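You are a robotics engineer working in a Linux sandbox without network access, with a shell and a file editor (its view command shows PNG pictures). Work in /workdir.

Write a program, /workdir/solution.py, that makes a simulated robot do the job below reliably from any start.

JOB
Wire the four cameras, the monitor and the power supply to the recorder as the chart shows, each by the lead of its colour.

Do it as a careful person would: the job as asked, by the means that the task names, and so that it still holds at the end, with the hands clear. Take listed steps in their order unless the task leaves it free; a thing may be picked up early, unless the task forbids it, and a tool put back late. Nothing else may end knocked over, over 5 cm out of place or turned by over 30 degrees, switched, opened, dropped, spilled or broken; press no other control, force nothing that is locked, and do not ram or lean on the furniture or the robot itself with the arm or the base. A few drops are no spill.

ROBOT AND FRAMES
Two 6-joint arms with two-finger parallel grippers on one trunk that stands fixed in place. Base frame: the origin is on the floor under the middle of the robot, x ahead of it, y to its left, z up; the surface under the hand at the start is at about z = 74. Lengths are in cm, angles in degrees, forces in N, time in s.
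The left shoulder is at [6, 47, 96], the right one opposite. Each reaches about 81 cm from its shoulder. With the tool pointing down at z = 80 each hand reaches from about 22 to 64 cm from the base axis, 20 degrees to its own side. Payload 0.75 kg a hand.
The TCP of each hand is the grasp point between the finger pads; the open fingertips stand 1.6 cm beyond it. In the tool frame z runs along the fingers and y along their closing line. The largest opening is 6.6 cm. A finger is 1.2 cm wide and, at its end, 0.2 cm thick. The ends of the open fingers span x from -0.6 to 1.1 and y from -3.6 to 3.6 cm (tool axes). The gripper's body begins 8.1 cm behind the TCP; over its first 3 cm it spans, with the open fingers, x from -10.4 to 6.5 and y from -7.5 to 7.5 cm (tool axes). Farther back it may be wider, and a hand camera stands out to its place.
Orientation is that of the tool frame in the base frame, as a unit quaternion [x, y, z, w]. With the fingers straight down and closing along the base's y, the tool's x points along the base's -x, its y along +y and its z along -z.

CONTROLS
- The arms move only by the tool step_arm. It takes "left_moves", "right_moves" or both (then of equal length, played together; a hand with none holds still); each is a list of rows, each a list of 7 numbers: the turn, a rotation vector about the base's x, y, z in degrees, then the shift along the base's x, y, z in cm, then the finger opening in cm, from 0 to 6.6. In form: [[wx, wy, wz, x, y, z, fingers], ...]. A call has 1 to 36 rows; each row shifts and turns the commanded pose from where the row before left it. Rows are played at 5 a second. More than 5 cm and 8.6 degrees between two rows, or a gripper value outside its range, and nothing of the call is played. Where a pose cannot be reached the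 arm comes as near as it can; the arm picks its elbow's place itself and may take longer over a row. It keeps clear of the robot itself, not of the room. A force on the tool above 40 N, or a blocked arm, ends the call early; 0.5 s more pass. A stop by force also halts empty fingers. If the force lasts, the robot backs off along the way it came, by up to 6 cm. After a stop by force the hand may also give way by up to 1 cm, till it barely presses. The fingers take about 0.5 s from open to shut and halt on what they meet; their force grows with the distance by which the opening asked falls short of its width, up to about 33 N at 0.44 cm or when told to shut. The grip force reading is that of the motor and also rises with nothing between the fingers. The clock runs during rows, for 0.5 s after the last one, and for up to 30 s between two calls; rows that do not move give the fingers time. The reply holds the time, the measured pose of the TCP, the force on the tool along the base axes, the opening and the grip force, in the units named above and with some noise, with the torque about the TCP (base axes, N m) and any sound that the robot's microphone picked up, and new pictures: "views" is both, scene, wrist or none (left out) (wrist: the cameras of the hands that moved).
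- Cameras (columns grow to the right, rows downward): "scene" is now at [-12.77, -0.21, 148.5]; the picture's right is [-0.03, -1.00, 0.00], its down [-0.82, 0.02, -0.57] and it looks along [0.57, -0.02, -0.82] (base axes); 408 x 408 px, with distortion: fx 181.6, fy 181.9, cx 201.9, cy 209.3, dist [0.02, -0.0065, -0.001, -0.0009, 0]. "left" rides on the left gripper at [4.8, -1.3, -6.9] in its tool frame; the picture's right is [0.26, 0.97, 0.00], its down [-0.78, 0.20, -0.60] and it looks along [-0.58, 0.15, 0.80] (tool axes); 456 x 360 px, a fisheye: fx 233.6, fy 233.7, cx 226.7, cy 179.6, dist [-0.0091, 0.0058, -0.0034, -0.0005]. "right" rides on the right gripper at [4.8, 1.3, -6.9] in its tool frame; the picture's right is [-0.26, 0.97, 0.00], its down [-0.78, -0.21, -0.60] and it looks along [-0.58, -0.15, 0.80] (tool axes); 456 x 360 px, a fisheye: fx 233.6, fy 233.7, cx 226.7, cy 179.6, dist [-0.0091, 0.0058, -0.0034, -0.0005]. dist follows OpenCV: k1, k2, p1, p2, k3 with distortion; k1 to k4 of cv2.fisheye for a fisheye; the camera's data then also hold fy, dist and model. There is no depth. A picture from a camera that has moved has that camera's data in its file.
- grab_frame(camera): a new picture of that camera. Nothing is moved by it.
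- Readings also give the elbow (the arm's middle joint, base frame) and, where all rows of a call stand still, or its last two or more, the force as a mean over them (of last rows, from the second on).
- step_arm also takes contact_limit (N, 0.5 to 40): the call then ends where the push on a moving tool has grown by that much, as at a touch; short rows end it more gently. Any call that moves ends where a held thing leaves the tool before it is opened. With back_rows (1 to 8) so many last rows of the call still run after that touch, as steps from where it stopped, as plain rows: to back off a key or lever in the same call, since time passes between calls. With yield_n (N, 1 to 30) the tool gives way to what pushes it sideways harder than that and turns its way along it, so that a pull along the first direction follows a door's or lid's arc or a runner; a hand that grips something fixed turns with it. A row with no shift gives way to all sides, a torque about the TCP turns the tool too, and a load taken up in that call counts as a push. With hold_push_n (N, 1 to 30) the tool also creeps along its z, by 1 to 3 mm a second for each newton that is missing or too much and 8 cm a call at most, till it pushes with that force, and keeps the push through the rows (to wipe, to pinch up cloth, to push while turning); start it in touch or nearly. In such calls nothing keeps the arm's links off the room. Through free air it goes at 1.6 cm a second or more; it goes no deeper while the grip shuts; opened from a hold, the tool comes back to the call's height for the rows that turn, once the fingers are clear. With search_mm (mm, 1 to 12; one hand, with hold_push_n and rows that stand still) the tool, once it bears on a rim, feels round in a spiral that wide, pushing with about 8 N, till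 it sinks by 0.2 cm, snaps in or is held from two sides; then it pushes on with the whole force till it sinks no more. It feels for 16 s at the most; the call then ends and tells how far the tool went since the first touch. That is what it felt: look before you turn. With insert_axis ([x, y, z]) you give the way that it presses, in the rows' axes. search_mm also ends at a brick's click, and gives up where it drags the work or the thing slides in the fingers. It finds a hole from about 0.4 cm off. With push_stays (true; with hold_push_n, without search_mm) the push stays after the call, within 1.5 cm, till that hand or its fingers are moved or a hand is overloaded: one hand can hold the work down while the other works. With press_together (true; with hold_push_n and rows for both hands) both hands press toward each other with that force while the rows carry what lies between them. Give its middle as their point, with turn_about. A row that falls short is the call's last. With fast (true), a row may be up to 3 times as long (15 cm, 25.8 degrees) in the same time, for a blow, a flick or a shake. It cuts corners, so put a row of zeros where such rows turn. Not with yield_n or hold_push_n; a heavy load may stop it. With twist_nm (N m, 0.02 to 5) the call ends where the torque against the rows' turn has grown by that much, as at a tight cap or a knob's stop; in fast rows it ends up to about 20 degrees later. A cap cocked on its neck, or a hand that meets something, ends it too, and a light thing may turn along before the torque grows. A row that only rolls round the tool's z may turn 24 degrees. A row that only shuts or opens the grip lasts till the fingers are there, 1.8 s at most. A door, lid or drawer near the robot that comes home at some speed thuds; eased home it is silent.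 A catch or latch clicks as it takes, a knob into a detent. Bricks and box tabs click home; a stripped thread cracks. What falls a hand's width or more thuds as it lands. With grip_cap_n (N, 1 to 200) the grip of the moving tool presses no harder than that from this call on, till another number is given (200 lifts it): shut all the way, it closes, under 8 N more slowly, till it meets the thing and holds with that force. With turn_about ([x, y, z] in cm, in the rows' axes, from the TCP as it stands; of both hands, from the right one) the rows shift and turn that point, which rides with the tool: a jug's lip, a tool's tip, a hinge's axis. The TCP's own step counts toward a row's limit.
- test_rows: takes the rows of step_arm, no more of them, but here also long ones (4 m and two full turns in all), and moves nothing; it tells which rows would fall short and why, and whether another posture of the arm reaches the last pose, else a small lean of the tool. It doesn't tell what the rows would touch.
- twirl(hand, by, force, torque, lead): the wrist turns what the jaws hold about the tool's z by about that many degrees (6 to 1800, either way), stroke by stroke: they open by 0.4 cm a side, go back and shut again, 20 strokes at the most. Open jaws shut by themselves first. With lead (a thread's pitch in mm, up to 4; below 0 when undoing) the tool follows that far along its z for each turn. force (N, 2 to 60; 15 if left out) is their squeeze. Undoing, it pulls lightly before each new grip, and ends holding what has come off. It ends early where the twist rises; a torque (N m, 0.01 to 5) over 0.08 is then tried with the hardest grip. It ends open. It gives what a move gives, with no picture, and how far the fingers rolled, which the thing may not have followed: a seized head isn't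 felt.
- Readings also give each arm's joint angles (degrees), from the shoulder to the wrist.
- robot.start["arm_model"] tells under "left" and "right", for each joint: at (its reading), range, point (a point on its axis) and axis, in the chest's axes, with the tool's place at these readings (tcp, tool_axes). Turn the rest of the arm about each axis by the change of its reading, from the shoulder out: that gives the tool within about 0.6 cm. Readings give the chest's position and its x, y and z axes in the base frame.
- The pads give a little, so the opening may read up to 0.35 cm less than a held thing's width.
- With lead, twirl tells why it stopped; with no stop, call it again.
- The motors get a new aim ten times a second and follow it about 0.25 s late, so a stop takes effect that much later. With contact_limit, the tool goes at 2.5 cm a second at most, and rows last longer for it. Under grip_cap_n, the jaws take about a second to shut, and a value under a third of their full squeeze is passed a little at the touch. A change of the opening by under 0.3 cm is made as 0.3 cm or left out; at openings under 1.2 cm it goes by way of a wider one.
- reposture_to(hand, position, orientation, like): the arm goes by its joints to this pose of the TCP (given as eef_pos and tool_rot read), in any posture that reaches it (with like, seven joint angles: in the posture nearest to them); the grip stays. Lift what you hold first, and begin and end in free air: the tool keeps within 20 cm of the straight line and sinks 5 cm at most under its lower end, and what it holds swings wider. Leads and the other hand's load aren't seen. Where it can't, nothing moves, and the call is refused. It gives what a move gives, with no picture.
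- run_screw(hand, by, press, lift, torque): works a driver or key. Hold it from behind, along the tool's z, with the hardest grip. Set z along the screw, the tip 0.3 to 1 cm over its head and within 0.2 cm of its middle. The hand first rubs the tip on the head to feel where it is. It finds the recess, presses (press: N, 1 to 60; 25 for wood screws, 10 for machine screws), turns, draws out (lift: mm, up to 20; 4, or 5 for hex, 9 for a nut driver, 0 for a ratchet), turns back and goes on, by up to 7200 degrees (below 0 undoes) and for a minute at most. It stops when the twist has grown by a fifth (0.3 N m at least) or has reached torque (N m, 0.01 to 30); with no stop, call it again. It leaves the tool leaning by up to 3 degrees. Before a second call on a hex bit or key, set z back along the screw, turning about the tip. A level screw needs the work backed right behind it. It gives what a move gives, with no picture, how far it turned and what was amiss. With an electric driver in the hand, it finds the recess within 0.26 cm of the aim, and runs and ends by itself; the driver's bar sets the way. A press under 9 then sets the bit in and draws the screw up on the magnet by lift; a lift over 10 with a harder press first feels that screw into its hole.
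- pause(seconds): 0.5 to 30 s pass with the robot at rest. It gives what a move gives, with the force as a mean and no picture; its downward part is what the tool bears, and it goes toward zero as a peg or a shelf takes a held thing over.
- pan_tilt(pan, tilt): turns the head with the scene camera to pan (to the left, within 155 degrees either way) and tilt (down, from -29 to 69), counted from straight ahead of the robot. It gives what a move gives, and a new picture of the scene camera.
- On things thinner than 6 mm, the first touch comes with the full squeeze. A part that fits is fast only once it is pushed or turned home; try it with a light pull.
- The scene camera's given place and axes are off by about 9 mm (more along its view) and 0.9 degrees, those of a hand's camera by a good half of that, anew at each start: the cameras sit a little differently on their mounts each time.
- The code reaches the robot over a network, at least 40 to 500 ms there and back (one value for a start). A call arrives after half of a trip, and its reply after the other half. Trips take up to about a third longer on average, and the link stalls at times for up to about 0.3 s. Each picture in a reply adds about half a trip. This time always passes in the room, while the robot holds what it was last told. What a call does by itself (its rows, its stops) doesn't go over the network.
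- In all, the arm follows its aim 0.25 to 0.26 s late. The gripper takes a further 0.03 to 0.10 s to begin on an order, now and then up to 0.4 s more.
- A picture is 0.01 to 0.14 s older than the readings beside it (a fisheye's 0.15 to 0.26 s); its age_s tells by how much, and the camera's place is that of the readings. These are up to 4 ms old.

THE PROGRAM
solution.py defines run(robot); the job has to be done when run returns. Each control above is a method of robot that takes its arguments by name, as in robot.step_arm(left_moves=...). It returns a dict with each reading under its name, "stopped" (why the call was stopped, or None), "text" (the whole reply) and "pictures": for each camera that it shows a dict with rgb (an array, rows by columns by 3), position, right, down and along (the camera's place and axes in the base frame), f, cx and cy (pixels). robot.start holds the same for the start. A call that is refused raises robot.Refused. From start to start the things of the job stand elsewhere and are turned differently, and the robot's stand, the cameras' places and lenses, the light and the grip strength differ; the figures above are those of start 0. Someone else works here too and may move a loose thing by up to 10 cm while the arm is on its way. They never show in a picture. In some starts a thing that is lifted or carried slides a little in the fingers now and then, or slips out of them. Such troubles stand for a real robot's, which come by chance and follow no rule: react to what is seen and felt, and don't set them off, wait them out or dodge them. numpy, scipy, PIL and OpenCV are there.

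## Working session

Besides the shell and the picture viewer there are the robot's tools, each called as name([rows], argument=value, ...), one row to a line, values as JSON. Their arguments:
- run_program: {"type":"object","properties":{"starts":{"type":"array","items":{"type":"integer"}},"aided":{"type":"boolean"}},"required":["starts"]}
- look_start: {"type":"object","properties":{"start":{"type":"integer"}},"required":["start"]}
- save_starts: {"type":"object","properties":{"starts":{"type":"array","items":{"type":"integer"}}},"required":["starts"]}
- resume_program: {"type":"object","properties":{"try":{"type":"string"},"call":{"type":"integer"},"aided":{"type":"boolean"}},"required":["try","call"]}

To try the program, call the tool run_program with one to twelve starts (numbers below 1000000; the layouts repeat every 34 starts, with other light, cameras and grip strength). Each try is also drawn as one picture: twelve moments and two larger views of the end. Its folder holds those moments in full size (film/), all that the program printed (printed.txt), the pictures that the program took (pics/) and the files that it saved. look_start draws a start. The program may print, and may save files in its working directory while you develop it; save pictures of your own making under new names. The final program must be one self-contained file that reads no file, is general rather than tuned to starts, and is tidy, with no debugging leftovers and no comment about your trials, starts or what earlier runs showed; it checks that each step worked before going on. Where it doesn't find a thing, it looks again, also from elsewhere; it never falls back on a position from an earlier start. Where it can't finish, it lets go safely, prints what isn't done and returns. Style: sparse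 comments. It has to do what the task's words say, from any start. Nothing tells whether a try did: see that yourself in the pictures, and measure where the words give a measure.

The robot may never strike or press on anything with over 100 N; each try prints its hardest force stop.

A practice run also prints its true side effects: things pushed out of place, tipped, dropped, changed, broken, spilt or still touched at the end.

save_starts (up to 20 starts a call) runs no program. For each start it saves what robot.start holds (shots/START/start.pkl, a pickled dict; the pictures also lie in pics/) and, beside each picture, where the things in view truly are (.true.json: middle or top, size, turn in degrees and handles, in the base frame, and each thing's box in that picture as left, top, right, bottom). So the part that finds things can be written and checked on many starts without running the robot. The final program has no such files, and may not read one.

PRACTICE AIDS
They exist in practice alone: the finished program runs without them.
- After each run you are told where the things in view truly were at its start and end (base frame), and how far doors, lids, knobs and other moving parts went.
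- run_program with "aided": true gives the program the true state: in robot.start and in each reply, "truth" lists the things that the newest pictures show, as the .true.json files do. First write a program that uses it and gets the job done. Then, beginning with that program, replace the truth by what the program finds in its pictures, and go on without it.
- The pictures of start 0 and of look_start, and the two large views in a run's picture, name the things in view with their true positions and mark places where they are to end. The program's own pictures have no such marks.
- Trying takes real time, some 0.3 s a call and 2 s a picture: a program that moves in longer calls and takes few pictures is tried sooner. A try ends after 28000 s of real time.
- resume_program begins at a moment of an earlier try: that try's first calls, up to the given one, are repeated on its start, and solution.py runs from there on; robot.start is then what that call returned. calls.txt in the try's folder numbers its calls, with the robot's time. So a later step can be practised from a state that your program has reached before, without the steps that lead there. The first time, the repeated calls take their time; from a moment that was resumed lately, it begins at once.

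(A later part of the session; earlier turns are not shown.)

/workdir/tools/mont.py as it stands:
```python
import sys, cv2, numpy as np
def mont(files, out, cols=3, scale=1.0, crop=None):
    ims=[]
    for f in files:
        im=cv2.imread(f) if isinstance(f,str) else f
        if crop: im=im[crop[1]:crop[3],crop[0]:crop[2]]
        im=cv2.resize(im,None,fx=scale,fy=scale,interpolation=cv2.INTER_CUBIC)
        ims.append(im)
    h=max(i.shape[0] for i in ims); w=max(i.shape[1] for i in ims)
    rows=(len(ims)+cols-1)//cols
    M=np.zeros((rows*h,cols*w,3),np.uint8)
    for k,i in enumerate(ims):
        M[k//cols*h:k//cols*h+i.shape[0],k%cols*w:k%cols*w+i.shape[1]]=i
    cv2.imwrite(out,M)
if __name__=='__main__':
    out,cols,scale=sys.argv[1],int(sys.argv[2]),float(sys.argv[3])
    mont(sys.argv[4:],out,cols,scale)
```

```bash
cd /workdir; python3 -c "
import sys; sys.path.insert(0,'tools')
from mont import mont
mont([f'shots/{i}/pics/000_scene.png' for i in range(6,22)],'v/a.png',4,1.8,(90,70,320,280))
mont([f'shots/{i}/pics/000_scene.png' for i in range(22,38)],'v/b.png',4,1.8,(90,70,320,280))
import json,pickle
names=set()
for i in range(38):
    T={}
    for c in ('scene','left','right'):
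        for t in json.load(open(f'shots/{i}/pics/000_{c}.true.json'))['things']:
            names.add(t['name'])
            if 'plug' in t['name']: T[(t['name'].split()[0][:3],tuple(t['centre']))]=t
    d=pickle.load(open(f'shots/{i}/start.pkl','rb'))
    print(i,d['head pan, tilt'],' '.join('%s(%.0f,%.0f,%.1f;%d,%d)'%(k[0],*k[1],t['yaw'],t['tilt']) for k,t in sorted(T.items())))
print(names)
"
```

```text
0 [-1.5, 55.1] bla(41,-33,74.6;-179,90) bla(49,9,74.7;-23,87) blu(36,2,74.6;19,90) blu(48,-40,74.6;-169,90) gre(26,21,74.6;1,90) gre(26,-23,74.6;-179,90) red(37,23,74.6;12,90) red(49,-20,74.7;-161,86) whi(30,-23,74.6;180,90) whi(30,22,74.6;0,90)
1 [-2.4, 54.7] bla(38,21,74.6;17,90) bla(41,-23,74.6;177,90) blu(37,-40,74.6;178,90) blu(37,4,74.6;5,90) gre(29,8,74.6;6,90) gre(30,-36,74.6;177,90) red(33,-29,74.6;-179,90) red(38,15,74.6;-13,90) whi(29,-21,74.7;172,87) whi(32,23,74.6;-3,90)
2 [-7.9, 57.0] bla(47,-30,74.6;178,90) bla(48,14,74.6;-2,90) blu(35,25,74.6;1,90) blu(36,-19,74.6;-179,90) gre(26,16,74.6;0,90) gre(26,-28,74.6;-178,90) red(32,-34,74.6;178,90) red(32,11,74.6;-1,90) whi(28,-23,74.6;171,90) whi(30,21,74.6;0,90)
3 [0.3, 45.7] bla(34,16,74.6;11,90) bla(40,-27,74.6;-173,90) blu(32,-22,74.6;173,90) blu(39,21,74.6;-8,90) gre(25,24,74.6;1,90) gre(25,-20,74.6;-179,90) red(29,-20,74.6;176,90) red(34,24,74.6;-13,90) whi(31,-11,74.7;-172,87) whi(33,33,74.6;-9,90)
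4 [4.2, 53.2] bla(45,8,74.6;1,90) bla(46,-36,74.6;-179,90) blu(36,6,74.6;1,90) blu(37,-38,74.6;-179,90) gre(26,-31,74.6;-179,90) gre(26,13,74.6;0,90) red(27,-26,74.7;78,91) red(33,18,74.8;86,94) whi(30,-19,74.7;180,87) whi(30,24,74.6;7,90)
5 [-6.5, 43.6] bla(43,-29,74.6;167,90) bla(45,15,75.1;10,93) blu(33,-22,74.6;176,90) blu(36,23,74.6;-4,90) gre(24,24,74.6;3,90) gre(27,-20,74.6;-177,90) red(32,-29,74.6;179,90) red(33,15,74.6;-1,90) whi(30,-13,74.6;180,90) whi(30,32,74.6;0,90)
6 [1.1, 51.6] bla(35,9,74.7;-5,87) bla(37,-34,74.6;-172,90) blu(31,14,74.6;11,90) blu(43,-29,74.6;-167,90) gre(20,17,74.6;6,90) gre(24,-27,74.6;-174,90) red(29,-23,74.6;180,90) red(29,21,74.6;0,90) whi(25,-18,74.6;180,90) whi(25,26,74.6;0,90)
7 [-0.3, 55.8] bla(33,12,74.7;24,87) bla(44,-31,74.6;-169,90) blu(28,23,74.6;3,90) blu(30,-21,74.6;-177,90) gre(20,-21,74.6;179,90) gre(21,24,74.6;-1,90) red(36,32,74.6;10,90) red(43,-12,74.6;-170,90) whi(26,-14,74.6;180,90) whi(26,30,74.6;0,90)
8 [-5.1, 48.7] bla(47,-31,74.6;179,90) bla(48,13,74.6;-1,90) blu(36,5,74.6;1,90) blu(37,-39,74.6;-179,90) gre(26,16,74.6;2,90) gre(28,-28,74.6;-178,90) red(32,15,74.6;1,90) red(32,-30,74.6;-179,90) whi(29,-20,74.6;-180,90) whi(29,24,74.6;0,90)
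9 [-6.3, 60.6] bla(34,7,74.7;11,86) bla(41,-36,74.6;-173,90) blu(42,-28,74.6;180,90) blu(42,17,74.6;0,90) gre(20,-34,74.6;178,90) gre(21,11,74.6;-2,90) red(24,-24,74.6;175,90) red(29,20,74.6;-6,90) whi(26,-17,74.6;174,90) whi(34,26,74.6;-13,90)
10 [7.1, 57.0] bla(48,16,74.6;3,90) bla(48,-28,74.6;-180,90) blu(29,-28,74.6;172,90) blu(35,16,74.6;-8,90) gre(24,-19,74.6;178,90) gre(26,25,74.6;-2,90) red(42,-33,74.6;-180,90) red(42,12,74.6;0,90) whi(30,26,74.6;0,90) whi(32,-18,74.7;-175,87)
11 [-7.1, 49.2] bla(36,-38,74.6;173,90) bla(42,5,74.6;-7,90) blu(33,18,74.6;-2,90) blu(47,-23,74.7;-142,85) gre(26,-29,74.6;177,90) gre(28,16,74.6;-2,90) red(29,-37,74.6;156,90) red(34,6,74.6;18,90) whi(30,27,74.6;0,90) whi(30,-17,74.6;-178,90)
12 [-1.4, 49.4] bla(40,-30,74.6;174,90) bla(48,14,74.6;-12,90) blu(36,-18,74.6;178,90) blu(38,26,74.6;-2,90) gre(28,28,74.6;1,90) gre(29,-17,74.6;178,90) red(34,-20,74.6;180,90) red(34,24,74.6;-1,90) whi(28,-9,74.7;168,87) whi(35,34,74.6;-8,90)
13 [2.7, 50.1] bla(34,-26,74.6;179,90) bla(34,18,74.6;-1,90) blu(31,-17,74.6;179,90) blu(32,28,74.6;-1,90) gre(21,29,74.6;3,90) gre(24,-16,74.6;-176,90) red(27,-16,74.6;180,90) red(27,29,74.6;0,90) whi(27,39,74.6;-5,90) whi(30,-4,74.7;-163,87)
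14 [-1.8, 55.6] bla(33,-40,74.6;173,90) bla(42,3,74.7;-28,86) blu(32,-31,74.6;176,90) blu(36,13,74.8;-2,93) gre(24,18,74.6;2,90) gre(26,-27,74.6;-178,90) red(37,28,74.6;5,90) red(42,-17,74.6;-169,90) whi(30,-23,74.6;180,90) whi(30,22,74.6;0,90)
15 [-8.3, 46.0] bla(40,-29,74.6;179,90) bla(41,15,74.6;-2,90) blu(48,-26,74.6;180,90) blu(48,19,74.6;6,90) gre(25,-30,74.6;179,90) gre(26,14,74.6;-1,90) red(41,-36,74.6;172,90) red(46,8,74.6;-5,90) whi(30,-18,74.6;180,90) whi(30,27,74.6;0,90)
16 [0.5, 47.4] bla(46,5,74.6;4,90) bla(49,-39,74.6;-176,90) blu(37,16,74.6;1,90) blu(38,-28,74.6;-179,90) gre(24,11,74.6;10,90) gre(27,-33,74.6;-179,90) red(32,-29,74.6;179,90) red(33,15,74.6;-1,90) whi(27,27,74.6;8,90) whi(29,-17,74.6;-177,90)
17 [-0.9, 43.9] bla(39,-28,74.6;169,90) bla(40,16,74.6;-3,90) blu(38,-20,74.6;-179,90) blu(48,23,74.6;-19,90) gre(24,-10,74.6;178,90) gre(26,35,74.6;-2,90) red(33,16,74.6;1,90) red(34,-28,74.6;-176,90) whi(30,-13,74.6;180,90) whi(30,32,74.6;0,90)
18 [-4.8, 47.7] bla(41,16,74.6;4,90) bla(44,-28,74.6;-176,90) blu(33,14,74.6;8,90) blu(39,-30,74.6;-172,90) gre(20,-21,74.6;177,90) gre(22,24,74.6;-3,90) red(29,-11,74.6;178,90) red(31,34,74.6;-2,90) whi(25,35,74.6;0,90) whi(25,-9,74.6;-180,90)
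19 [4.6, 49.6] bla(35,15,74.6;4,90) bla(38,-29,74.6;-176,90) blu(32,-14,74.6;180,90) blu(32,31,74.6;0,90) gre(20,26,74.6;2,90) gre(22,-19,74.6;-178,90) red(25,-22,74.6;173,90) red(27,22,74.7;-8,85) whi(24,-9,74.6;179,90) whi(27,35,74.6;-5,90)
20 [5.7, 60.9] bla(38,-36,74.6;178,90) bla(42,8,74.6;-3,90) blu(33,20,74.6;1,90) blu(34,-25,74.6;-179,90) gre(20,-16,74.6;180,90) gre(20,28,74.6;0,90) red(28,-25,74.6;178,90) red(29,20,74.6;-2,90) whi(25,-18,74.6;180,90) whi(25,27,74.6;0,90)
21 [4.3, 48.5] bla(48,13,74.6;2,90) bla(49,-32,74.6;-179,90) blu(37,-15,74.6;176,88) blu(37,30,74.6;1,90) gre(26,19,74.6;4,90) gre(30,-26,74.6;-170,90) red(34,15,74.6;8,90) red(40,-29,74.6;-172,90) whi(26,35,74.6;4,90) whi(34,-8,74.6;-158,90)
22 [-9.4, 52.7] bla(34,-38,74.6;174,90) bla(39,6,74.6;-6,90) blu(42,-38,74.6;174,90) blu(47,6,74.6;-6,90) gre(27,-28,74.6;179,90) gre(28,17,74.6;-1,90) red(42,25,74.6;-1,90) red(47,-19,74.7;-167,87) whi(30,-16,74.6;176,90) whi(33,28,74.6;-4,90)
23 [-1.8, 64.0] bla(34,12,74.6;9,90) bla(41,-31,74.6;-171,90) blu(35,21,74.6;9,90) blu(42,-23,74.6;-171,90) gre(20,22,74.6;5,90) gre(24,-22,74.6;-175,90) red(27,24,74.6;3,90) red(29,-20,74.6;-177,90) whi(25,-13,74.6;180,90) whi(25,32,74.6;0,90)
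24 [-4.4, 48.4] bla(47,-41,74.6;177,90) bla(49,4,74.6;-3,90) blu(36,20,74.6;2,90) blu(38,-24,74.6;-178,90) gre(25,9,74.6;6,90) gre(30,-35,74.6;-175,90) red(31,-26,74.6;177,90) red(33,18,74.6;-3,90) whi(29,24,74.6;1,90) whi(33,-20,74.7;-165,86)
25 [-3.1, 43.3] bla(40,6,74.6;6,90) bla(45,-38,74.6;-174,90) blu(35,10,74.6;1,90) blu(36,-34,74.6;-180,90) gre(25,14,74.6;2,90) gre(26,-30,74.6;-179,90) red(30,-24,74.6;175,90) red(33,20,74.6;1,90) whi(29,-17,74.6;180,90) whi(32,27,74.6;-2,90)
26 [-10.6, 59.7] bla(26,10,75.0;24,89) bla(31,-33,74.6;175,90) blu(35,-17,74.6;-174,90) blu(35,27,74.6;3,90) gre(21,20,74.6;5,90) gre(23,-25,74.6;-169,90) red(29,-24,74.6;-180,90) red(29,21,74.6;0,90) whi(25,26,74.6;0,90) whi(26,-18,74.6;-177,90)
27 [-5.0, 50.3] bla(41,-39,74.6;179,90) bla(42,5,74.6;-1,90) blu(37,15,74.6;1,90) blu(38,-29,74.6;-179,90) gre(27,15,74.6;5,90) gre(30,-29,74.6;177,90) red(32,-31,74.6;180,90) red(33,14,74.6;0,90) whi(29,28,74.6;1,90) whi(31,-16,75.1;-169,91)
28 [-0.7, 50.5] bla(46,9,74.6;4,90) bla(48,-35,74.6;-176,90) blu(33,-26,74.6;168,90) blu(37,18,74.6;2,90) gre(26,-24,74.6;178,90) gre(27,21,74.6;-2,90) red(33,5,75.1;23,93) red(40,-38,74.6;-176,90) whi(30,-18,74.6;175,90) whi(34,25,74.6;-5,90)
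29 [2.2, 49.8] bla(37,-30,74.6;174,90) bla(41,14,74.6;-6,90) blu(33,-21,74.6;175,90) blu(37,23,74.6;-5,90) gre(26,-7,74.6;179,90) gre(26,38,74.6;-1,90) red(46,18,74.6;9,90) red(47,-26,74.6;-178,90) whi(30,-6,74.6;178,90) whi(32,38,74.6;-2,90)
30 [10.1, 59.7] bla(37,-28,74.6;177,90) bla(37,16,74.6;1,90) blu(32,-19,74.6;173,90) blu(38,25,74.6;-2,90) gre(20,-10,74.6;179,90) gre(21,34,74.6;-1,90) red(28,-21,74.6;178,90) red(29,24,74.6;-2,90) whi(25,-13,74.6;180,90) whi(25,32,74.6;0,90)
31 [20.0, 58.6] bla(46,37,74.6;6,90) bla(46,-7,74.6;174,90) blu(46,27,74.7;12,87) blu(49,-17,74.6;175,90) gre(26,-16,74.6;179,90) gre(27,29,74.6;-2,90) red(30,-12,74.6;170,90) red(39,32,74.6;-23,90) whi(20,0,72.3;153,58) whi(32,42,74.6;-14,90)
32 [-3.4, 54.6] bla(48,-39,74.6;179,90) bla(49,5,74.6;-13,90) blu(37,-21,74.6;177,90) blu(39,24,74.6;-3,90) gre(25,12,74.6;7,90) gre(27,-33,74.6;-178,90) red(32,19,74.6;-8,90) red(32,-25,74.6;-175,90) whi(27,27,74.6;4,90) whi(29,-17,74.6;-177,90)
33 [8.5, 54.8] bla(37,-18,74.6;-179,90) bla(39,26,74.8;-8,83) blu(35,25,74.7;29,87) blu(40,-18,74.6;-179,90) gre(21,32,74.6;1,90) gre(21,-12,74.6;-179,90) red(25,-5,74.6;178,90) red(27,40,74.6;-2,90) whi(32,44,74.6;13,90) whi(41,0,75.2;-168,91)
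34 [1.3, 49.3] bla(41,-33,74.6;-179,90) bla(49,9,74.7;-23,87) blu(36,2,74.6;19,90) blu(48,-40,74.6;-169,90) gre(26,21,74.6;1,90) gre(26,-23,74.6;-179,90) red(37,23,74.6;12,90) red(49,-20,74.7;-161,86) whi(30,-23,74.6;180,90) whi(30,22,74.6;0,90)
35 [-7.7, 46.7] bla(38,21,74.6;17,90) bla(41,-23,74.6;177,90) blu(37,-40,74.6;178,90) blu(37,4,74.6;5,90) gre(29,8,74.6;6,90) gre(30,-36,74.6;177,90) red(33,-29,74.6;-179,90) red(38,15,74.6;-13,90) whi(29,-21,74.7;172,87) whi(32,23,74.6;-3,90)
36 [1.9, 59.1] bla(47,-30,74.6;178,90) bla(48,14,74.6;-2,90) blu(35,26,74.6;1,90) blu(36,-19,74.6;-179,90) gre(26,16,74.6;0,90) gre(26,-28,74.6;-178,90) red(32,-34,74.6;178,90) red(32,11,74.6;-1,90) whi(28,-23,74.6;171,90) whi(30,21,74.6;0,90)
37 [10.5, 50.4] bla(34,16,74.6;11,90) bla(40,-27,74.6;-173,90) blu(32,-22,74.6;174,90) blu(39,21,74.6;-8,90) gre(25,24,74.6;1,90) gre(26,-20,74.6;-179,90) red(29,-20,74.6;176,90) red(34,24,74.6;-13,90) whi(31,-11,74.7;-172,87) whi(33,33,74.6;-9,90)
{'green network plug', 'yellow network lead', 'blue network plug', 'white video lead', 'blue network lead', 'green network lead', 'red network plug', 'black power lead', 'black power plug', 'white video plug', 'red network lead'}
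```

View /workdir/v/a.png

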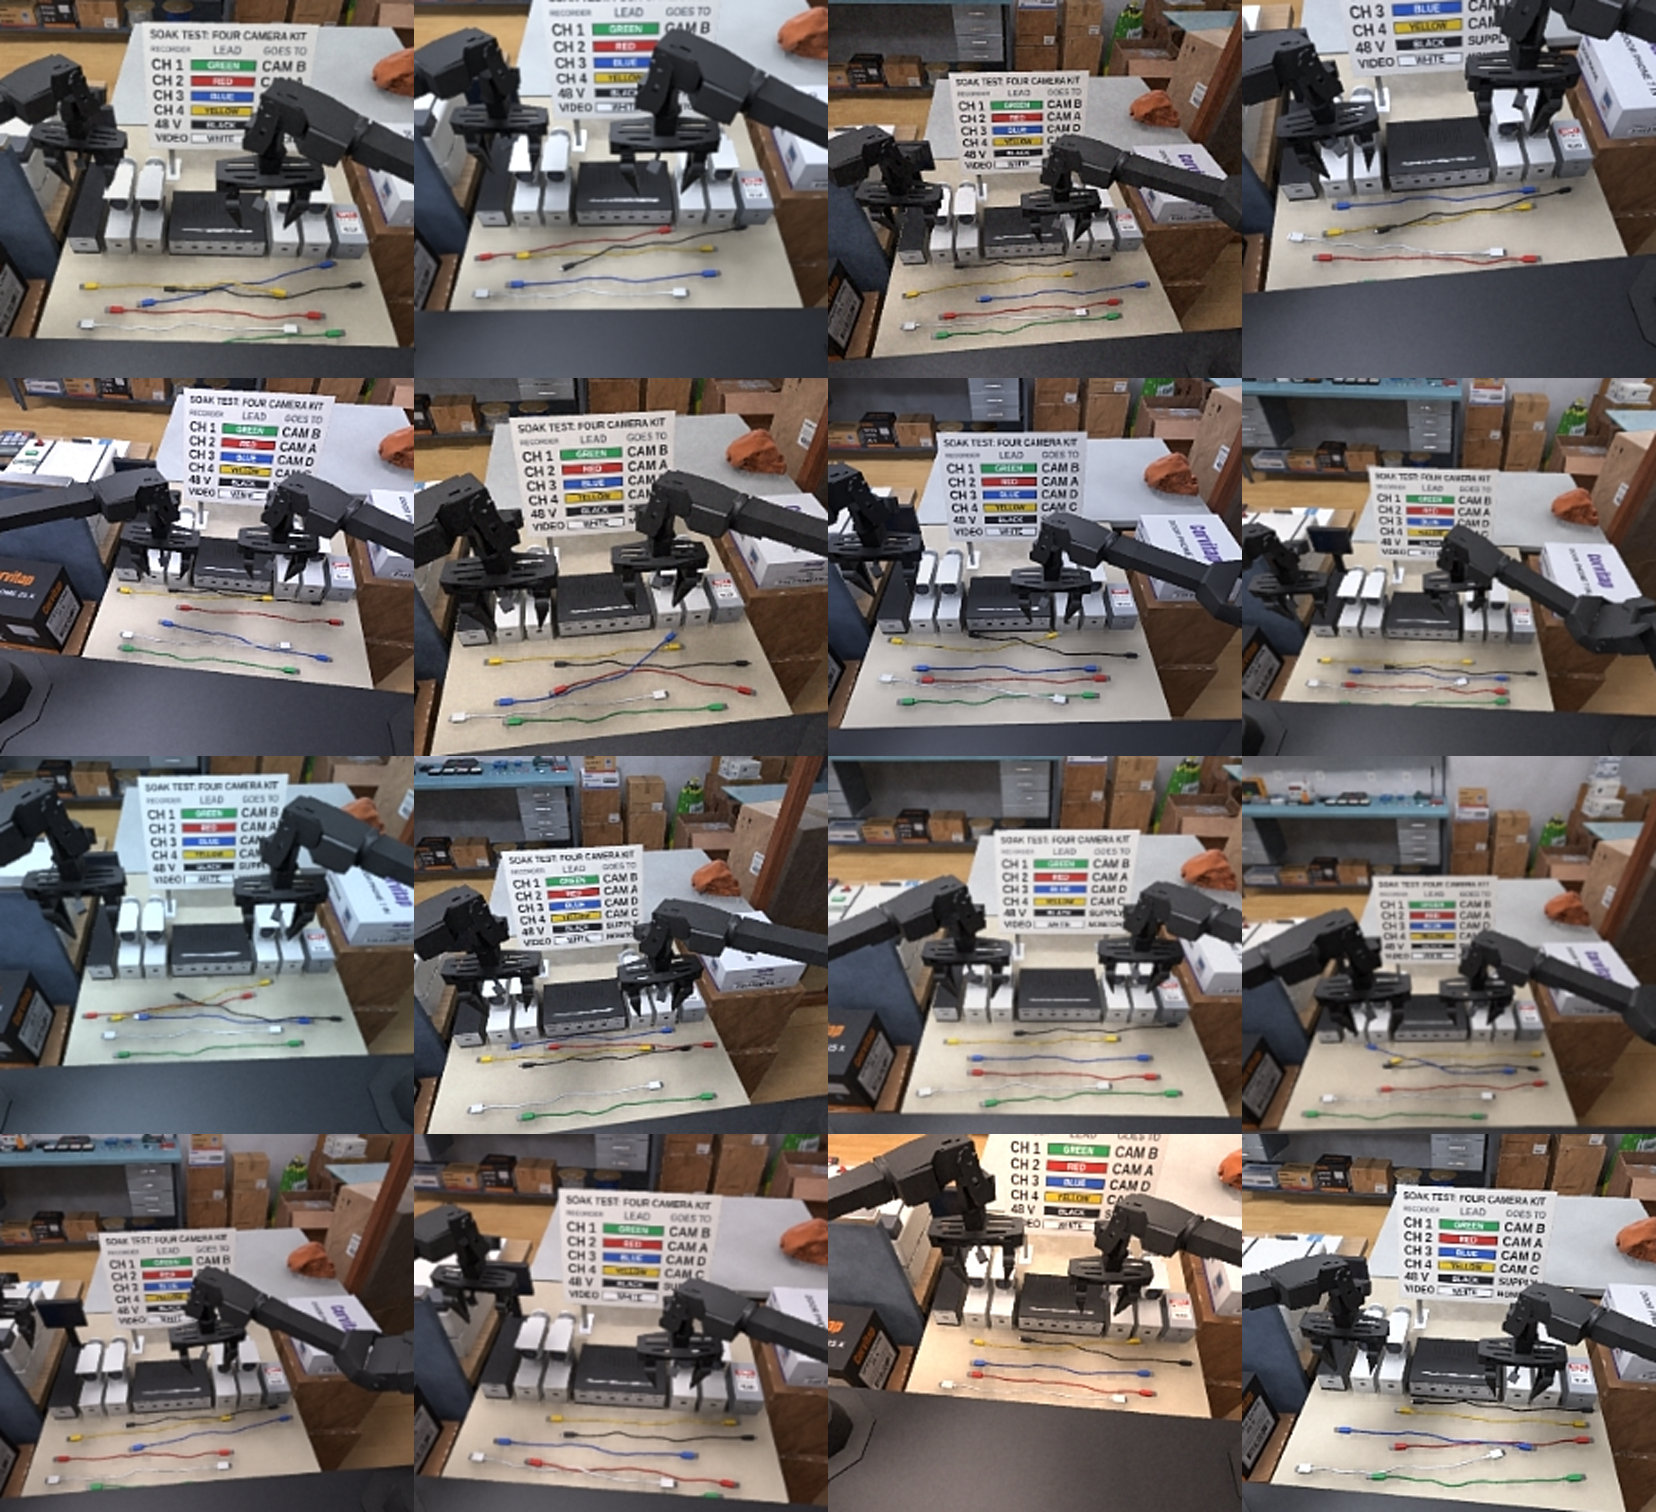

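View /workdir/v/b.png

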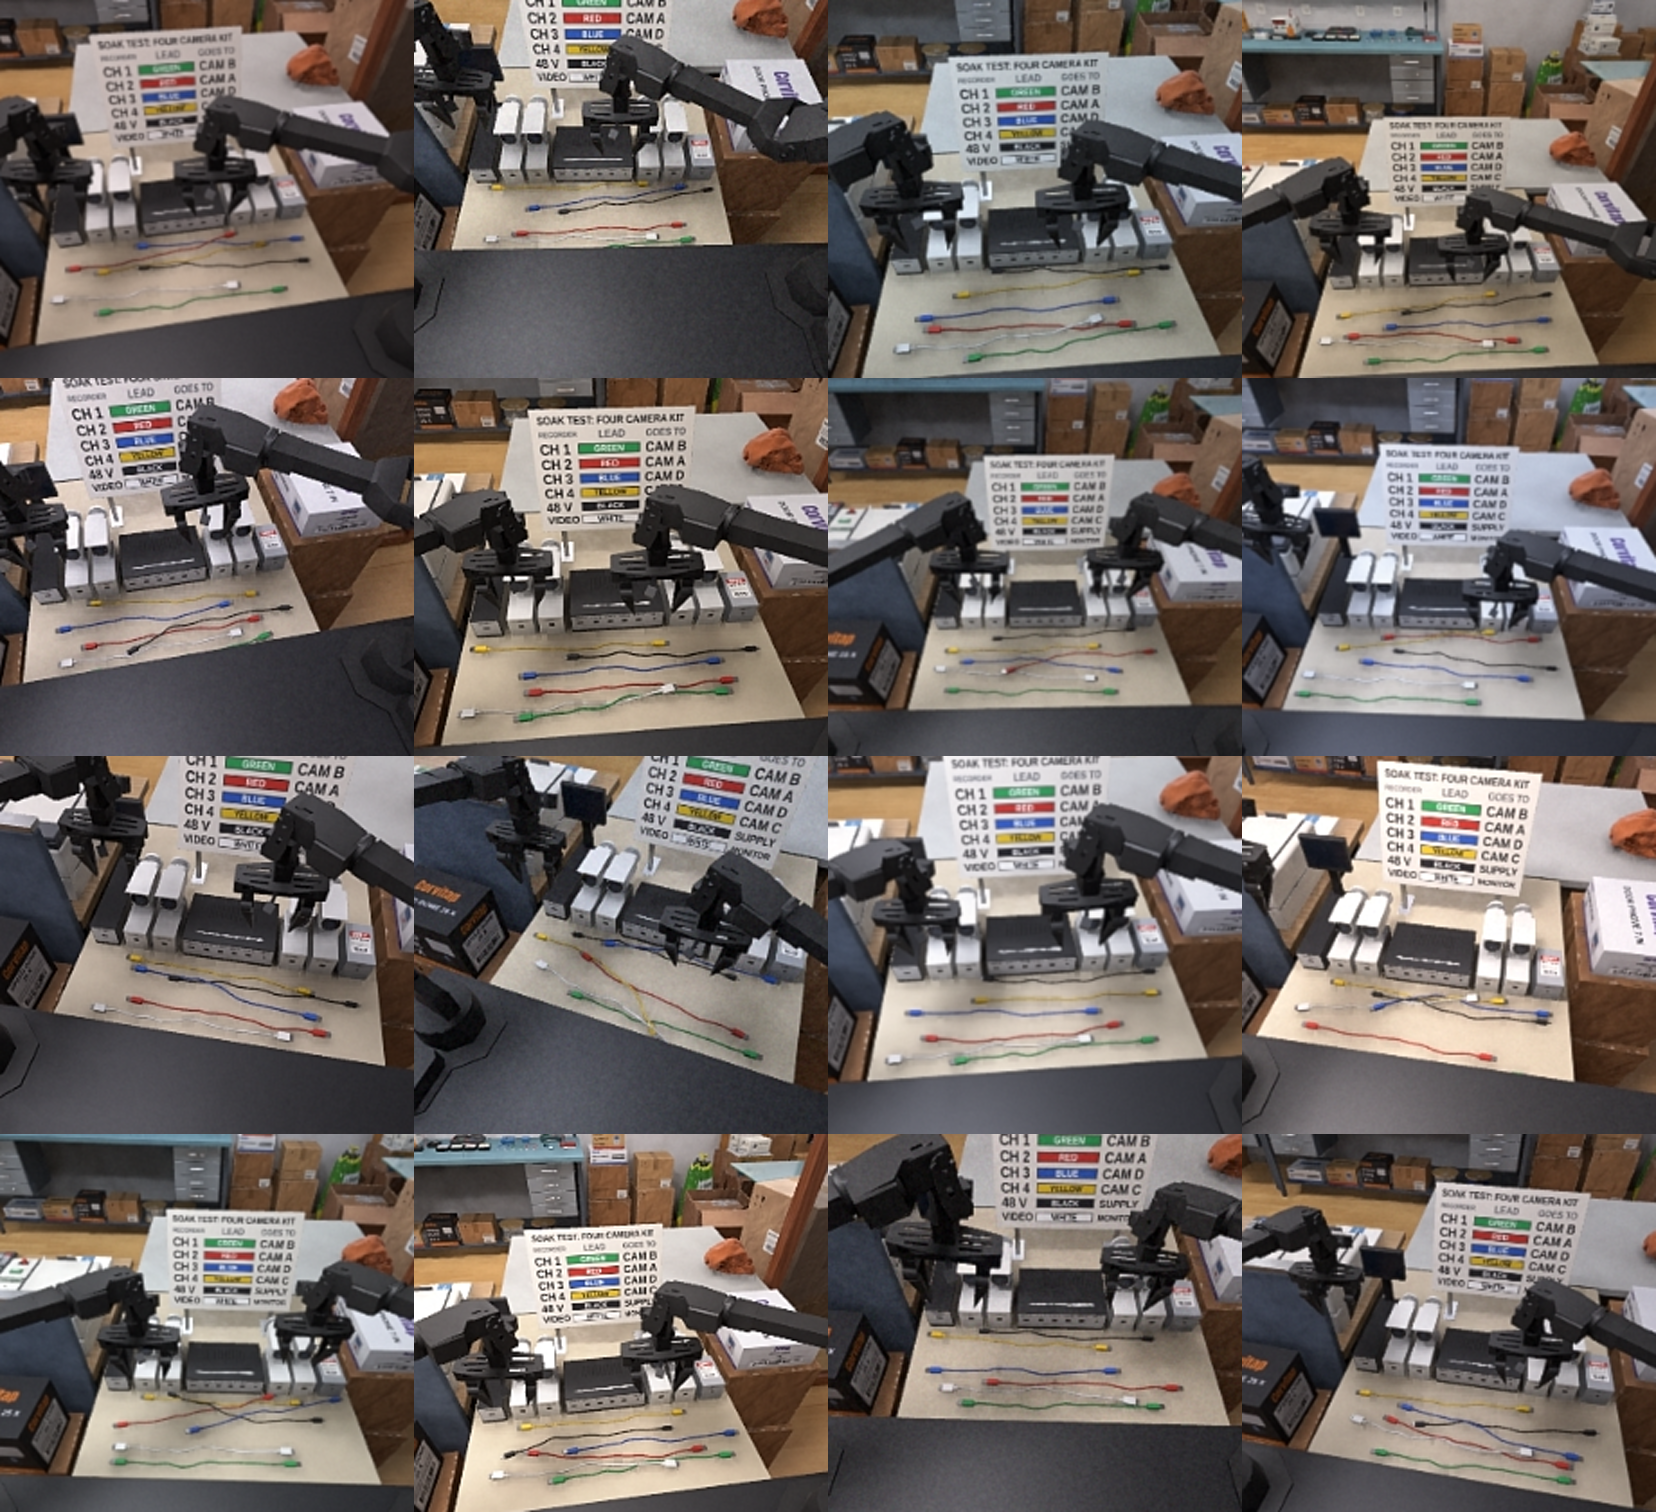

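```bash
cd /workdir; cat > tools/base.py <<'E'
import numpy as np, cv2, pickle
from scipy.spatial.transform import Rotation as Rot

DOWN = Rot.from_quat([0, 1, 0, 0])
def down(yaw=0, pitch=0, roll=0):
    return Rot.from_euler('z', yaw, degrees=True) * Rot.from_euler('y', -pitch, degrees=True) * Rot.from_euler('x', roll, degrees=True) * DOWN

LOG = []
class Bot:
    def __init__(s, robot):
        s.r = robot; s.last = robot.start
        s.grip = {h: min(6.6, robot.start[h + '_grip_width']) for h in ('left', 'right')}
    def pos(s, h): return np.array(s.last[h + '_eef_pos'])
    def rot(s, h): return Rot.from_quat(s.last[h + '_tool_rot'])
    def note(s, rep, tag=''):
        if 'left_eef_pos' in rep or 'right_eef_pos' in rep:
            d = dict(s.last); d.update(rep); s.last = d
        LOG.append((tag, {k: v for k, v in rep.items()}))
        return rep
    def rows(s, h, rows, tag='', **kw):
        kw.setdefault('views', 'none')
        rep = s.r.step_arm(**{h + '_moves': [[float(x) for x in r] for r in rows]}, **kw)
        s.grip[h] = rows[-1][6]
        return s.note(rep, tag)
    def rel(s, h, d=(0, 0, 0), w=(0, 0, 0), g=None, step=3.0, still=0, **kw):
        d = np.array(d, float); w = np.array(w, float)
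        g = s.grip[h] if g is None else g
        n = int(max(1, np.ceil(np.linalg.norm(d) / step), np.ceil(np.linalg.norm(w) / 8)))
        return s.rows(h, [[*(w / n), *(d / n), g]] * n + [[0] * 6 + [g]] * still, **kw)
    def go(s, h, p, R=None, g=None, **kw):
        w = np.zeros(3) if R is None else (R * s.rot(h).inv()).as_rotvec(degrees=True)
        rep = s.rel(h, np.array(p) - s.pos(h), w, g, **kw)
        e = np.zeros(3) if R is None else (s.rot(h) * R.inv()).as_rotvec(degrees=True)
        print('go', h, np.round(p, 2), 'err', np.round(s.pos(h) - p, 2), np.round(e, 2), 'F', rep[h + '_wrist_force'], rep['stopped'], 't', rep['t'])
        return rep
    def pic(s, cam, tag=''):
        return s.note(s.r.grab_frame(camera=cam), tag)
def dump():
    pickle.dump(LOG, open('log.pkl', 'wb'))
E
cat tools/base.py > solution.py; cat >> solution.py <<'E'
def run(robot):
    b = Bot(robot)
    try:
        b.go('left', [25, 40, 102], down())
        print(b.last['text'])
        b.go('right', [25, -40, 102], down())
        r = b.pic('scene'); print(r['text'], r.keys())
        for y in (-28, -18, -8, 0):
            b.go('right', [42, y, 84], down(0, 30))
            b.go('right', [42, y, 84], down(0, 30), still=2)
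            b.pic('right')
        b.go('right', [44, 0, 79], down(0, 0), g=1.4)
        b.go('right', [44, 0, 79], down(0, 0), still=2)
        b.pic('right')
        b.go('right', [26.5, -23.4, 85], down(0, 0), g=6.6)
        b.go('right', [26.5, -23.4, 79], down(0, 0), still=2)
        b.pic('right')
        b.go('right', [26.5, -23.4, 79], down(-90, 0), still=2)
        b.pic('right')
        b.go('right', [30, -23.4, 79], down(-90, 0), still=2)
        b.pic('right')
        b.go('right', [25, -40, 102], down())
        for y in (28, 18, 8):
            b.go('left', [42, y, 84], down(0, 30))
            b.go('left', [42, y, 84], down(0, 30), still=2)
            b.pic('left')
        b.go('left', [26, 21, 85], down(0, 0), still=2)
        b.go('left', [26, 21, 79], down(0, 0), still=2)
        b.pic('left')
        b.go('left', [26, 21, 79], down(90, 0), still=2)
        b.pic('left')
    finally:
        dump()
E
```

```text
(no output)
```

run_program(starts=[0])

```text
start 0: the program ran to its end; ended at 53 s after 40 calls; force stops 0; side effects: none; picture: runs/004_start0/film.png
truly, at the start (base frame, cm): green network lead middle [26.2, -1.2, 74.3]; green network plug middle [25.8, 21.1, 74.6], turned 1.0 degrees; green network plug middle [26.5, -23.4, 74.6], turned -179.0 degrees; white video lead middle [30.1, -0.5, 74.3]; white video plug middle [30.1, 21.6, 74.6], turned 0.0 degrees; white video plug middle [30.1, -22.6, 74.6], turned 180.0 degrees; red network lead middle [42.4, 1.0, 74.4]; red network plug middle [37.2, 22.6, 74.6], turned 12.0 degrees; red network plug middle [48.6, -20.3, 74.7], turned -161.0 degrees; blue network lead middle [42.8, -18.9, 74.5]; blue network plug middle [36.1, 2.3, 74.6], turned 19.0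 degrees; blue network plug middle [48.2, -40.5, 74.6], turned -169.0 degrees; black power lead middle [42.4, -11.6, 74.5]; black power plug middle [48.6, 9.4, 74.7], turned -23.0 degrees; black power plug middle [40.6, -33.3, 74.6], turned -179.0 degrees; yellow network lead middle [46.5, -5.8, 74.3]
truly, at the end (base frame, cm): green network lead middle [26.2, -1.2, 74.3]; green network plug middle [25.8, 21.1, 74.6], turned 1.0 degrees; green network plug middle [26.5, -23.4, 74.6], turned -179.0 degrees; white video lead middle [30.1, -0.5, 74.3]; white video plug middle [30.1, 21.6, 74.6], turned 0.0 degrees; white video plug middle [30.1, -22.6, 74.6], turned 180.0 degrees; red network lead middle [42.4, 1.0, 74.4]; red network plug middle [37.2, 22.6, 74.6], turned 12.0 degrees; red network plug middle [48.6, -20.3, 74.7], turned -161.0 degrees; blue network lead middle [42.8, -18.9, 74.5]; blue network plug middle [36.1, 2.3, 74.6], turned 19.0 degrees; blue network plug middle [48.2, -40.5, 74.6], turned -169.0 degrees; black power lead middle [42.4, -11.6, 74.5]; black power plug middle [48.6, 9.4, 74.7], turned -23.0 degrees; black power plug middle [40.6, -33.3, 74.6], turned -179.0 degrees; yellow network lead middle [46.5, -5.8, 74.3]
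ead pan, tilt: [-1.5, 55.1]
go right [ 25 -40 102] err [0.21 0.16 0.47] [ 0.34 -0.11  0.  ] F [6.1, 2.2, 1.8] None t 4.9
taken dict_keys(['stopped', 'text', 'taken', 'pictures'])
go right [ 42 -28  84] err [-0.66 -0.69 -0.18] [ 0.26  0.45 -0.52] F [-5.6, -4.0, 3.7] None t 8.0
go right [ 42 -28  84] err [ 0.11  0.2  -0.07] [-0.37 -0.27  0.49] F [-5.5, -5.6, 2.8] None t 9.3
go right [ 42 -18  84] err [-0.03 -0.01  0.02] [-0.15 -0.27  0.55] F [-5.5, -6.8, 2.8] None t 11.0
go right [ 42 -18  84] err [ 0.05  0.07 -0.02] [ 0.03 -0.13 -0.11] F [-5.5, -7.6, 1.7] None t 12.4
go right [42 -8 84] err [ 0.1  -0.17 -0.14] [-0.24 -0.13 -0.42] F [-5.8, -9.8, 1.3] None t 14.1
go right [42 -8 84] err [-0.03  0.05 -0.14] [-0.11  0.57 -0.03] F [-4.9, -8.9, 2.1] None t 15.4
go right [42  0 84] err [-0.03 -0.07 -0.01] [ 0.19 -0.02  0.17] F [-6.5, -13.3, 2.2] None t 17.0
go right [42  0 84] err [ 0.05  0.05 -0.03] [ 0.19 -0.02  0.17] F [-5.8, -13.6, 2.3] None t 18.2
go right [44  0 79] err [0.12 0.01 0.38] [-0.11 -2.18 -0.46] F [-12.1, -15.2, 1.1] None t 20.0
go right [44  0 79] err [-0.31  0.06  0.03] [ 0.   -0.57  0.  ] F [-12.5, -15.6, 2.0] None t 21.2
go right [ 26.5 -23.4  85. ] err [0.23 0.08 0.15] [-0.34 -0.11  0.  ] F [5.6, 7.3, -2.5] None t 24.2
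go right [ 26.5 -23.4  79. ] err [0.05 0.07 0.71] [ 0.69 -0.34  0.11] F [0.4, 1.7, 3.9] None t 25.9
go right [ 26.5 -23.4  79. ] err [-0.17 -0.38 -0.28] [-0.73  0.08 -0.49] F [-2.8, -3.5, 2.0] None t 29.6
go right [ 30.  -23.4  79. ] err [-0.13 -0.03 -0.07] [-0.16 -0.    0.16] F [-6.3, -5.3, 1.5] None t 31.5
go right [ 25 -40 102] err [ 0.15  0.46 -0.41] [ 0.11  1.83 -0.23] F [1.4, 1.0, -4.8] None t 34.9
go left [42 28 84] err [-0.38  0.51 -0.21] [0.19 0.34 0.17] F [-6.3, 4.4, 2.0] None t 37.6
go left [42 28 84] err [ 0.15 -0.17  0.04] [-0.02 -0.27 -0.36] F [-5.4, 4.9, 3.4] None t 38.8
go left [42 18 84] err [-0.06  0.11 -0.04] [ 0.15 -0.27 -0.55] F [-6.3, 8.0, 1.1] None t 40.7
go left [42 18 84] err [0.1  0.01 0.  ] [0.27 0.09 0.31] F [-6.7, 8.0, 0.9] None t 41.9
go left [42  8 84] err [-0.1   0.   -0.16] [ 0.28  0.09 -0.16] F [-6.9, 10.4, 1.8] None t 43.7
go left [42  8 84] err [-0.03 -0.01 -0.13] [ 0.05 -0.02  0.25] F [-5.8, 6.5, 1.9] None t 44.9
go left [26 21 85] err [ 0.22 -0.39  0.09] [ 0.   -0.34  0.34] F [6.3, -9.0, -4.3] None t 47.7
go left [26 21 79] err [ 0.05 -0.05  0.7 ] [-0.92 -0.57  0.23] F [0.9, -1.4, 4.3] None t 49.4
go left [26 21 79] err [-0.26  0.35 -0.27] [ 0.65  0.49 -0.32] F [-5.2, 5.9, 2.4] None t 53.2
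```

```bash
cd /workdir; ls runs/004_start0 runs/004_start0/pics; head -30 runs/004_start0/printed.txt; cat runs/004_start0/calls.txt | head -20; python3 tools/mont.py v/a.png 2 1.8 $(ls runs/004_start0/pics/*right.png | sed -n 1,7p | tail -6)
```

```text
runs/004_start0:
calls.txt
film
film.png
log.pkl
pics
printed.txt
solution.py

runs/004_start0/pics:
000_left.json
000_left.png
000_right.json
000_right.png
000_scene.json
000_scene.png
003_scene.json
003_scene.png
006_right.json
006_right.png
010_right.json
010_right.png
013_right.json
013_right.png
017_right.json
017_right.png
020_right.json
020_right.png
024_right.json
024_right.png
027_right.json
027_right.png
029_right.json
029_right.png
034_left.json
034_left.png
038_left.json
038_left.png
041_left.json
041_left.png
045_left.json
045_left.png
048_left.json
048_left.png
go left [ 25  40 102] err [ 0.26 -0.18  0.45] [-0.46 -0.11  0.11] F [6.9, -2.7, 3.2] None t 2.4
t: 2.4
left_eef_pos: [25.26, 39.82, 102.45]
left_tool_rot: [-0.001, 1.0, -0.004, 0.001]
left_wrist_force: [6.9, -2.7, 3.2]
left_torque: [-0.01, -0.31, 0.02]
left_grip_width: 6.59
left_grip_force: 0.2
left_joint angles: [20.1, -29.1, 0.0, 124.2, 0.3, 84.7, 20.1]
left_elbow: [-2.82, 50.19, 125.1]
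right_eef_pos: [32.12, -14.54, 102.04]
right_tool_rot: [-0.003, 1.0, -0.004, -0.004]
right_wrist_force: [-0.7, -0.7, -0.5]
right_torque: [-0.04, -0.04, -0.04]
right_grip_width: 6.59
right_grip_force: 0.1
right_joint angles: [51.1, 11.9, 0.0, 82.2, 0.2, 86.7, 50.8]
right_elbow: [13.5, -37.7, 124.09]
left joints allow a turn about the tool's z of: [190.0, -150.0]
chest position: [-0.01, 0.01, 95.99]
chest axes: [[1.0, 0.0, 0.0], [0.0, 1.0, 0.0], [0.0, 0.0, 1.0]]
head pan, tilt: [-1.5, 55.1]
go right [ 25 -40 102] err [0.21 0.16 0.47] [ 0.34 -0.11  0.  ] F [6.1, 2.2, 1.8] None t 4.9
taken dict_keys(['stopped', 'text', 'taken', 'pictures'])
go right [ 42 -28  84] err [-0.66 -0.69 -0.18] [ 0.26  0.45 -0.52] F [-5.6, -4.0, 3.7] None t 8.0
go right [ 42 -28  84] err [ 0.11  0.2  -0.07] [-0.37 -0.27  0.49] F [-5.5, -5.6, 2.8] None t 9.3
go right [ 42 -18  84] err [-0.03 -0.01  0.02] [-0.15 -0.27  0.55] F [-5.5, -6.8, 2.8] None t 11.0
go right [ 42 -18  84] err [ 0.05  0.07 -0.02] [ 0.03 -0.13 -0.11] F [-5.5, -7.6, 1.7] None t 12.4
go right [42 -8 84] err [ 0.1  -0.17 -0.14] [-0.24 -0.13 -0.42] F [-5.8, -9.8, 1.3] None t 14.1
go right [42 -8 84] err [-0.03  0.05 -0.14] [-0.11  0.57 -0.03] F [-4.9, -8.9, 2.1] None t 15.4
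1 2.4 s step_arm
2 4.9 s step_arm
3 5.2 s grab_frame
4 8.0 s step_arm
5 9.3 s step_arm
6 9.4 s grab_frame
7 11.0 s step_arm
8 12.4 s step_arm
9 12.5 s grab_frame
10 14.1 s step_arm
11 15.4 s step_arm
12 15.5 s grab_frame
13 17.0 s step_arm
14 18.2 s step_arm
15 18.4 s grab_frame
16 20.0 s step_arm
17 21.2 s step_arm
18 21.4 s grab_frame
19 24.2 s step_arm
20 25.9 s step_arm
```

View /workdir/v/a.png

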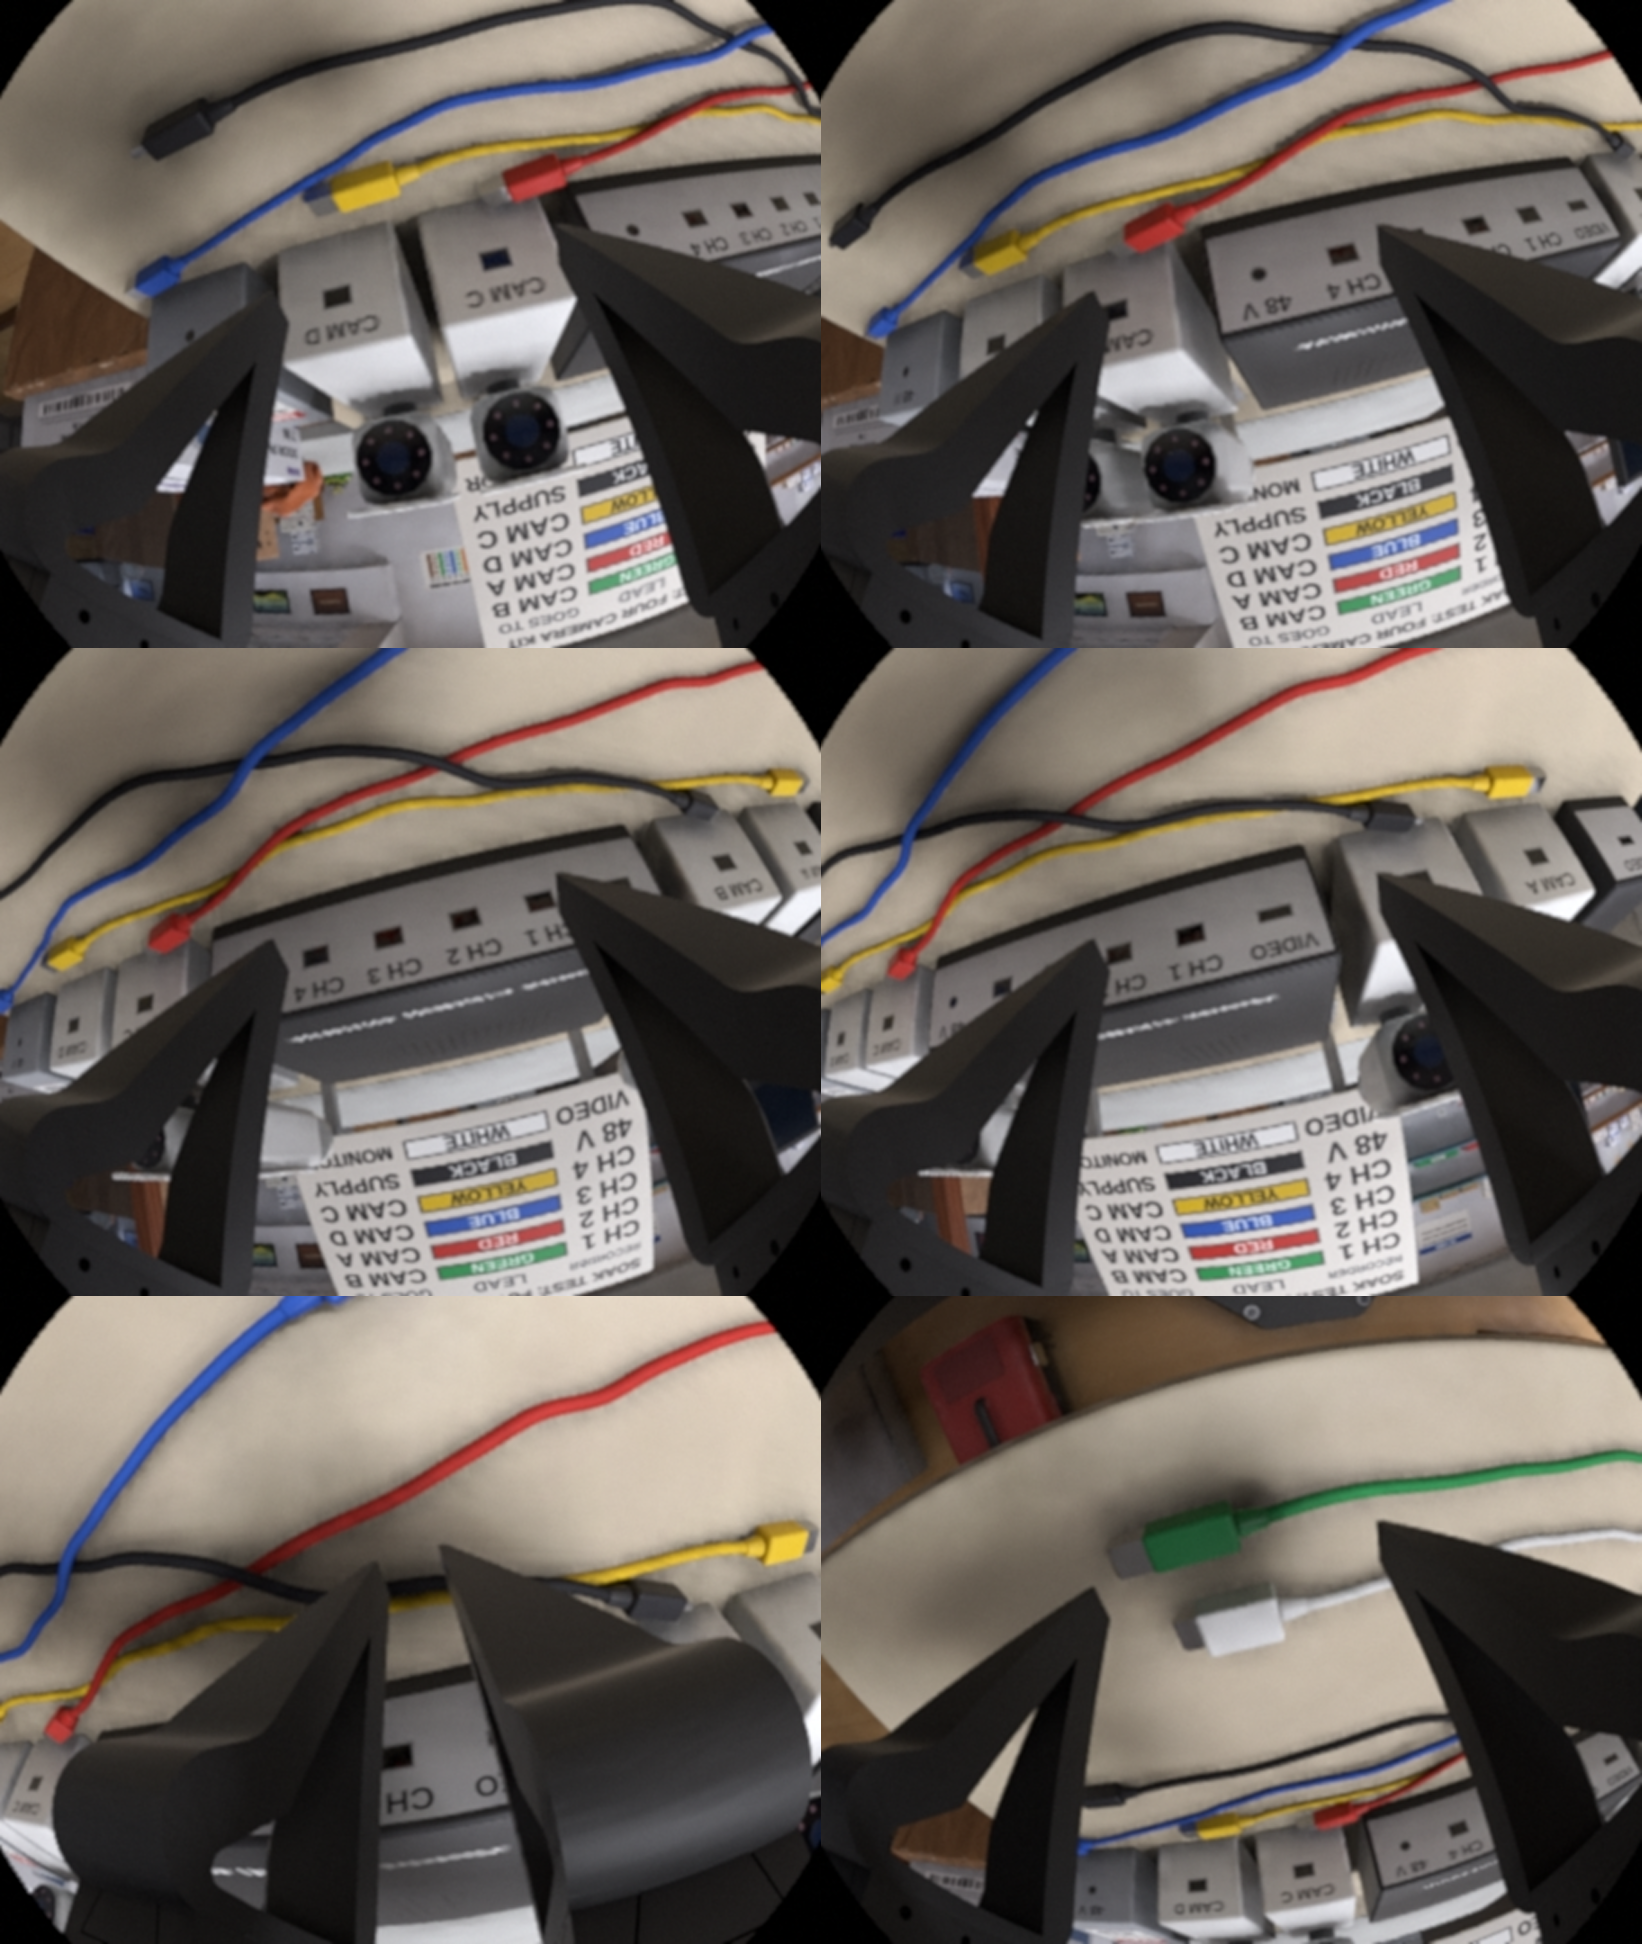

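```bash
cd /workdir; P=runs/004_start0/pics; python3 tools/mont.py v/a.png 2 1.8 $P/027_right.png $P/029_right.png $P/034_left.png $P/038_left.png $P/045_left.png $P/048_left.png; python3 tools/mont.py v/b.png 1 2.5 $P/003_scene.png
```

```text
(no output)
```

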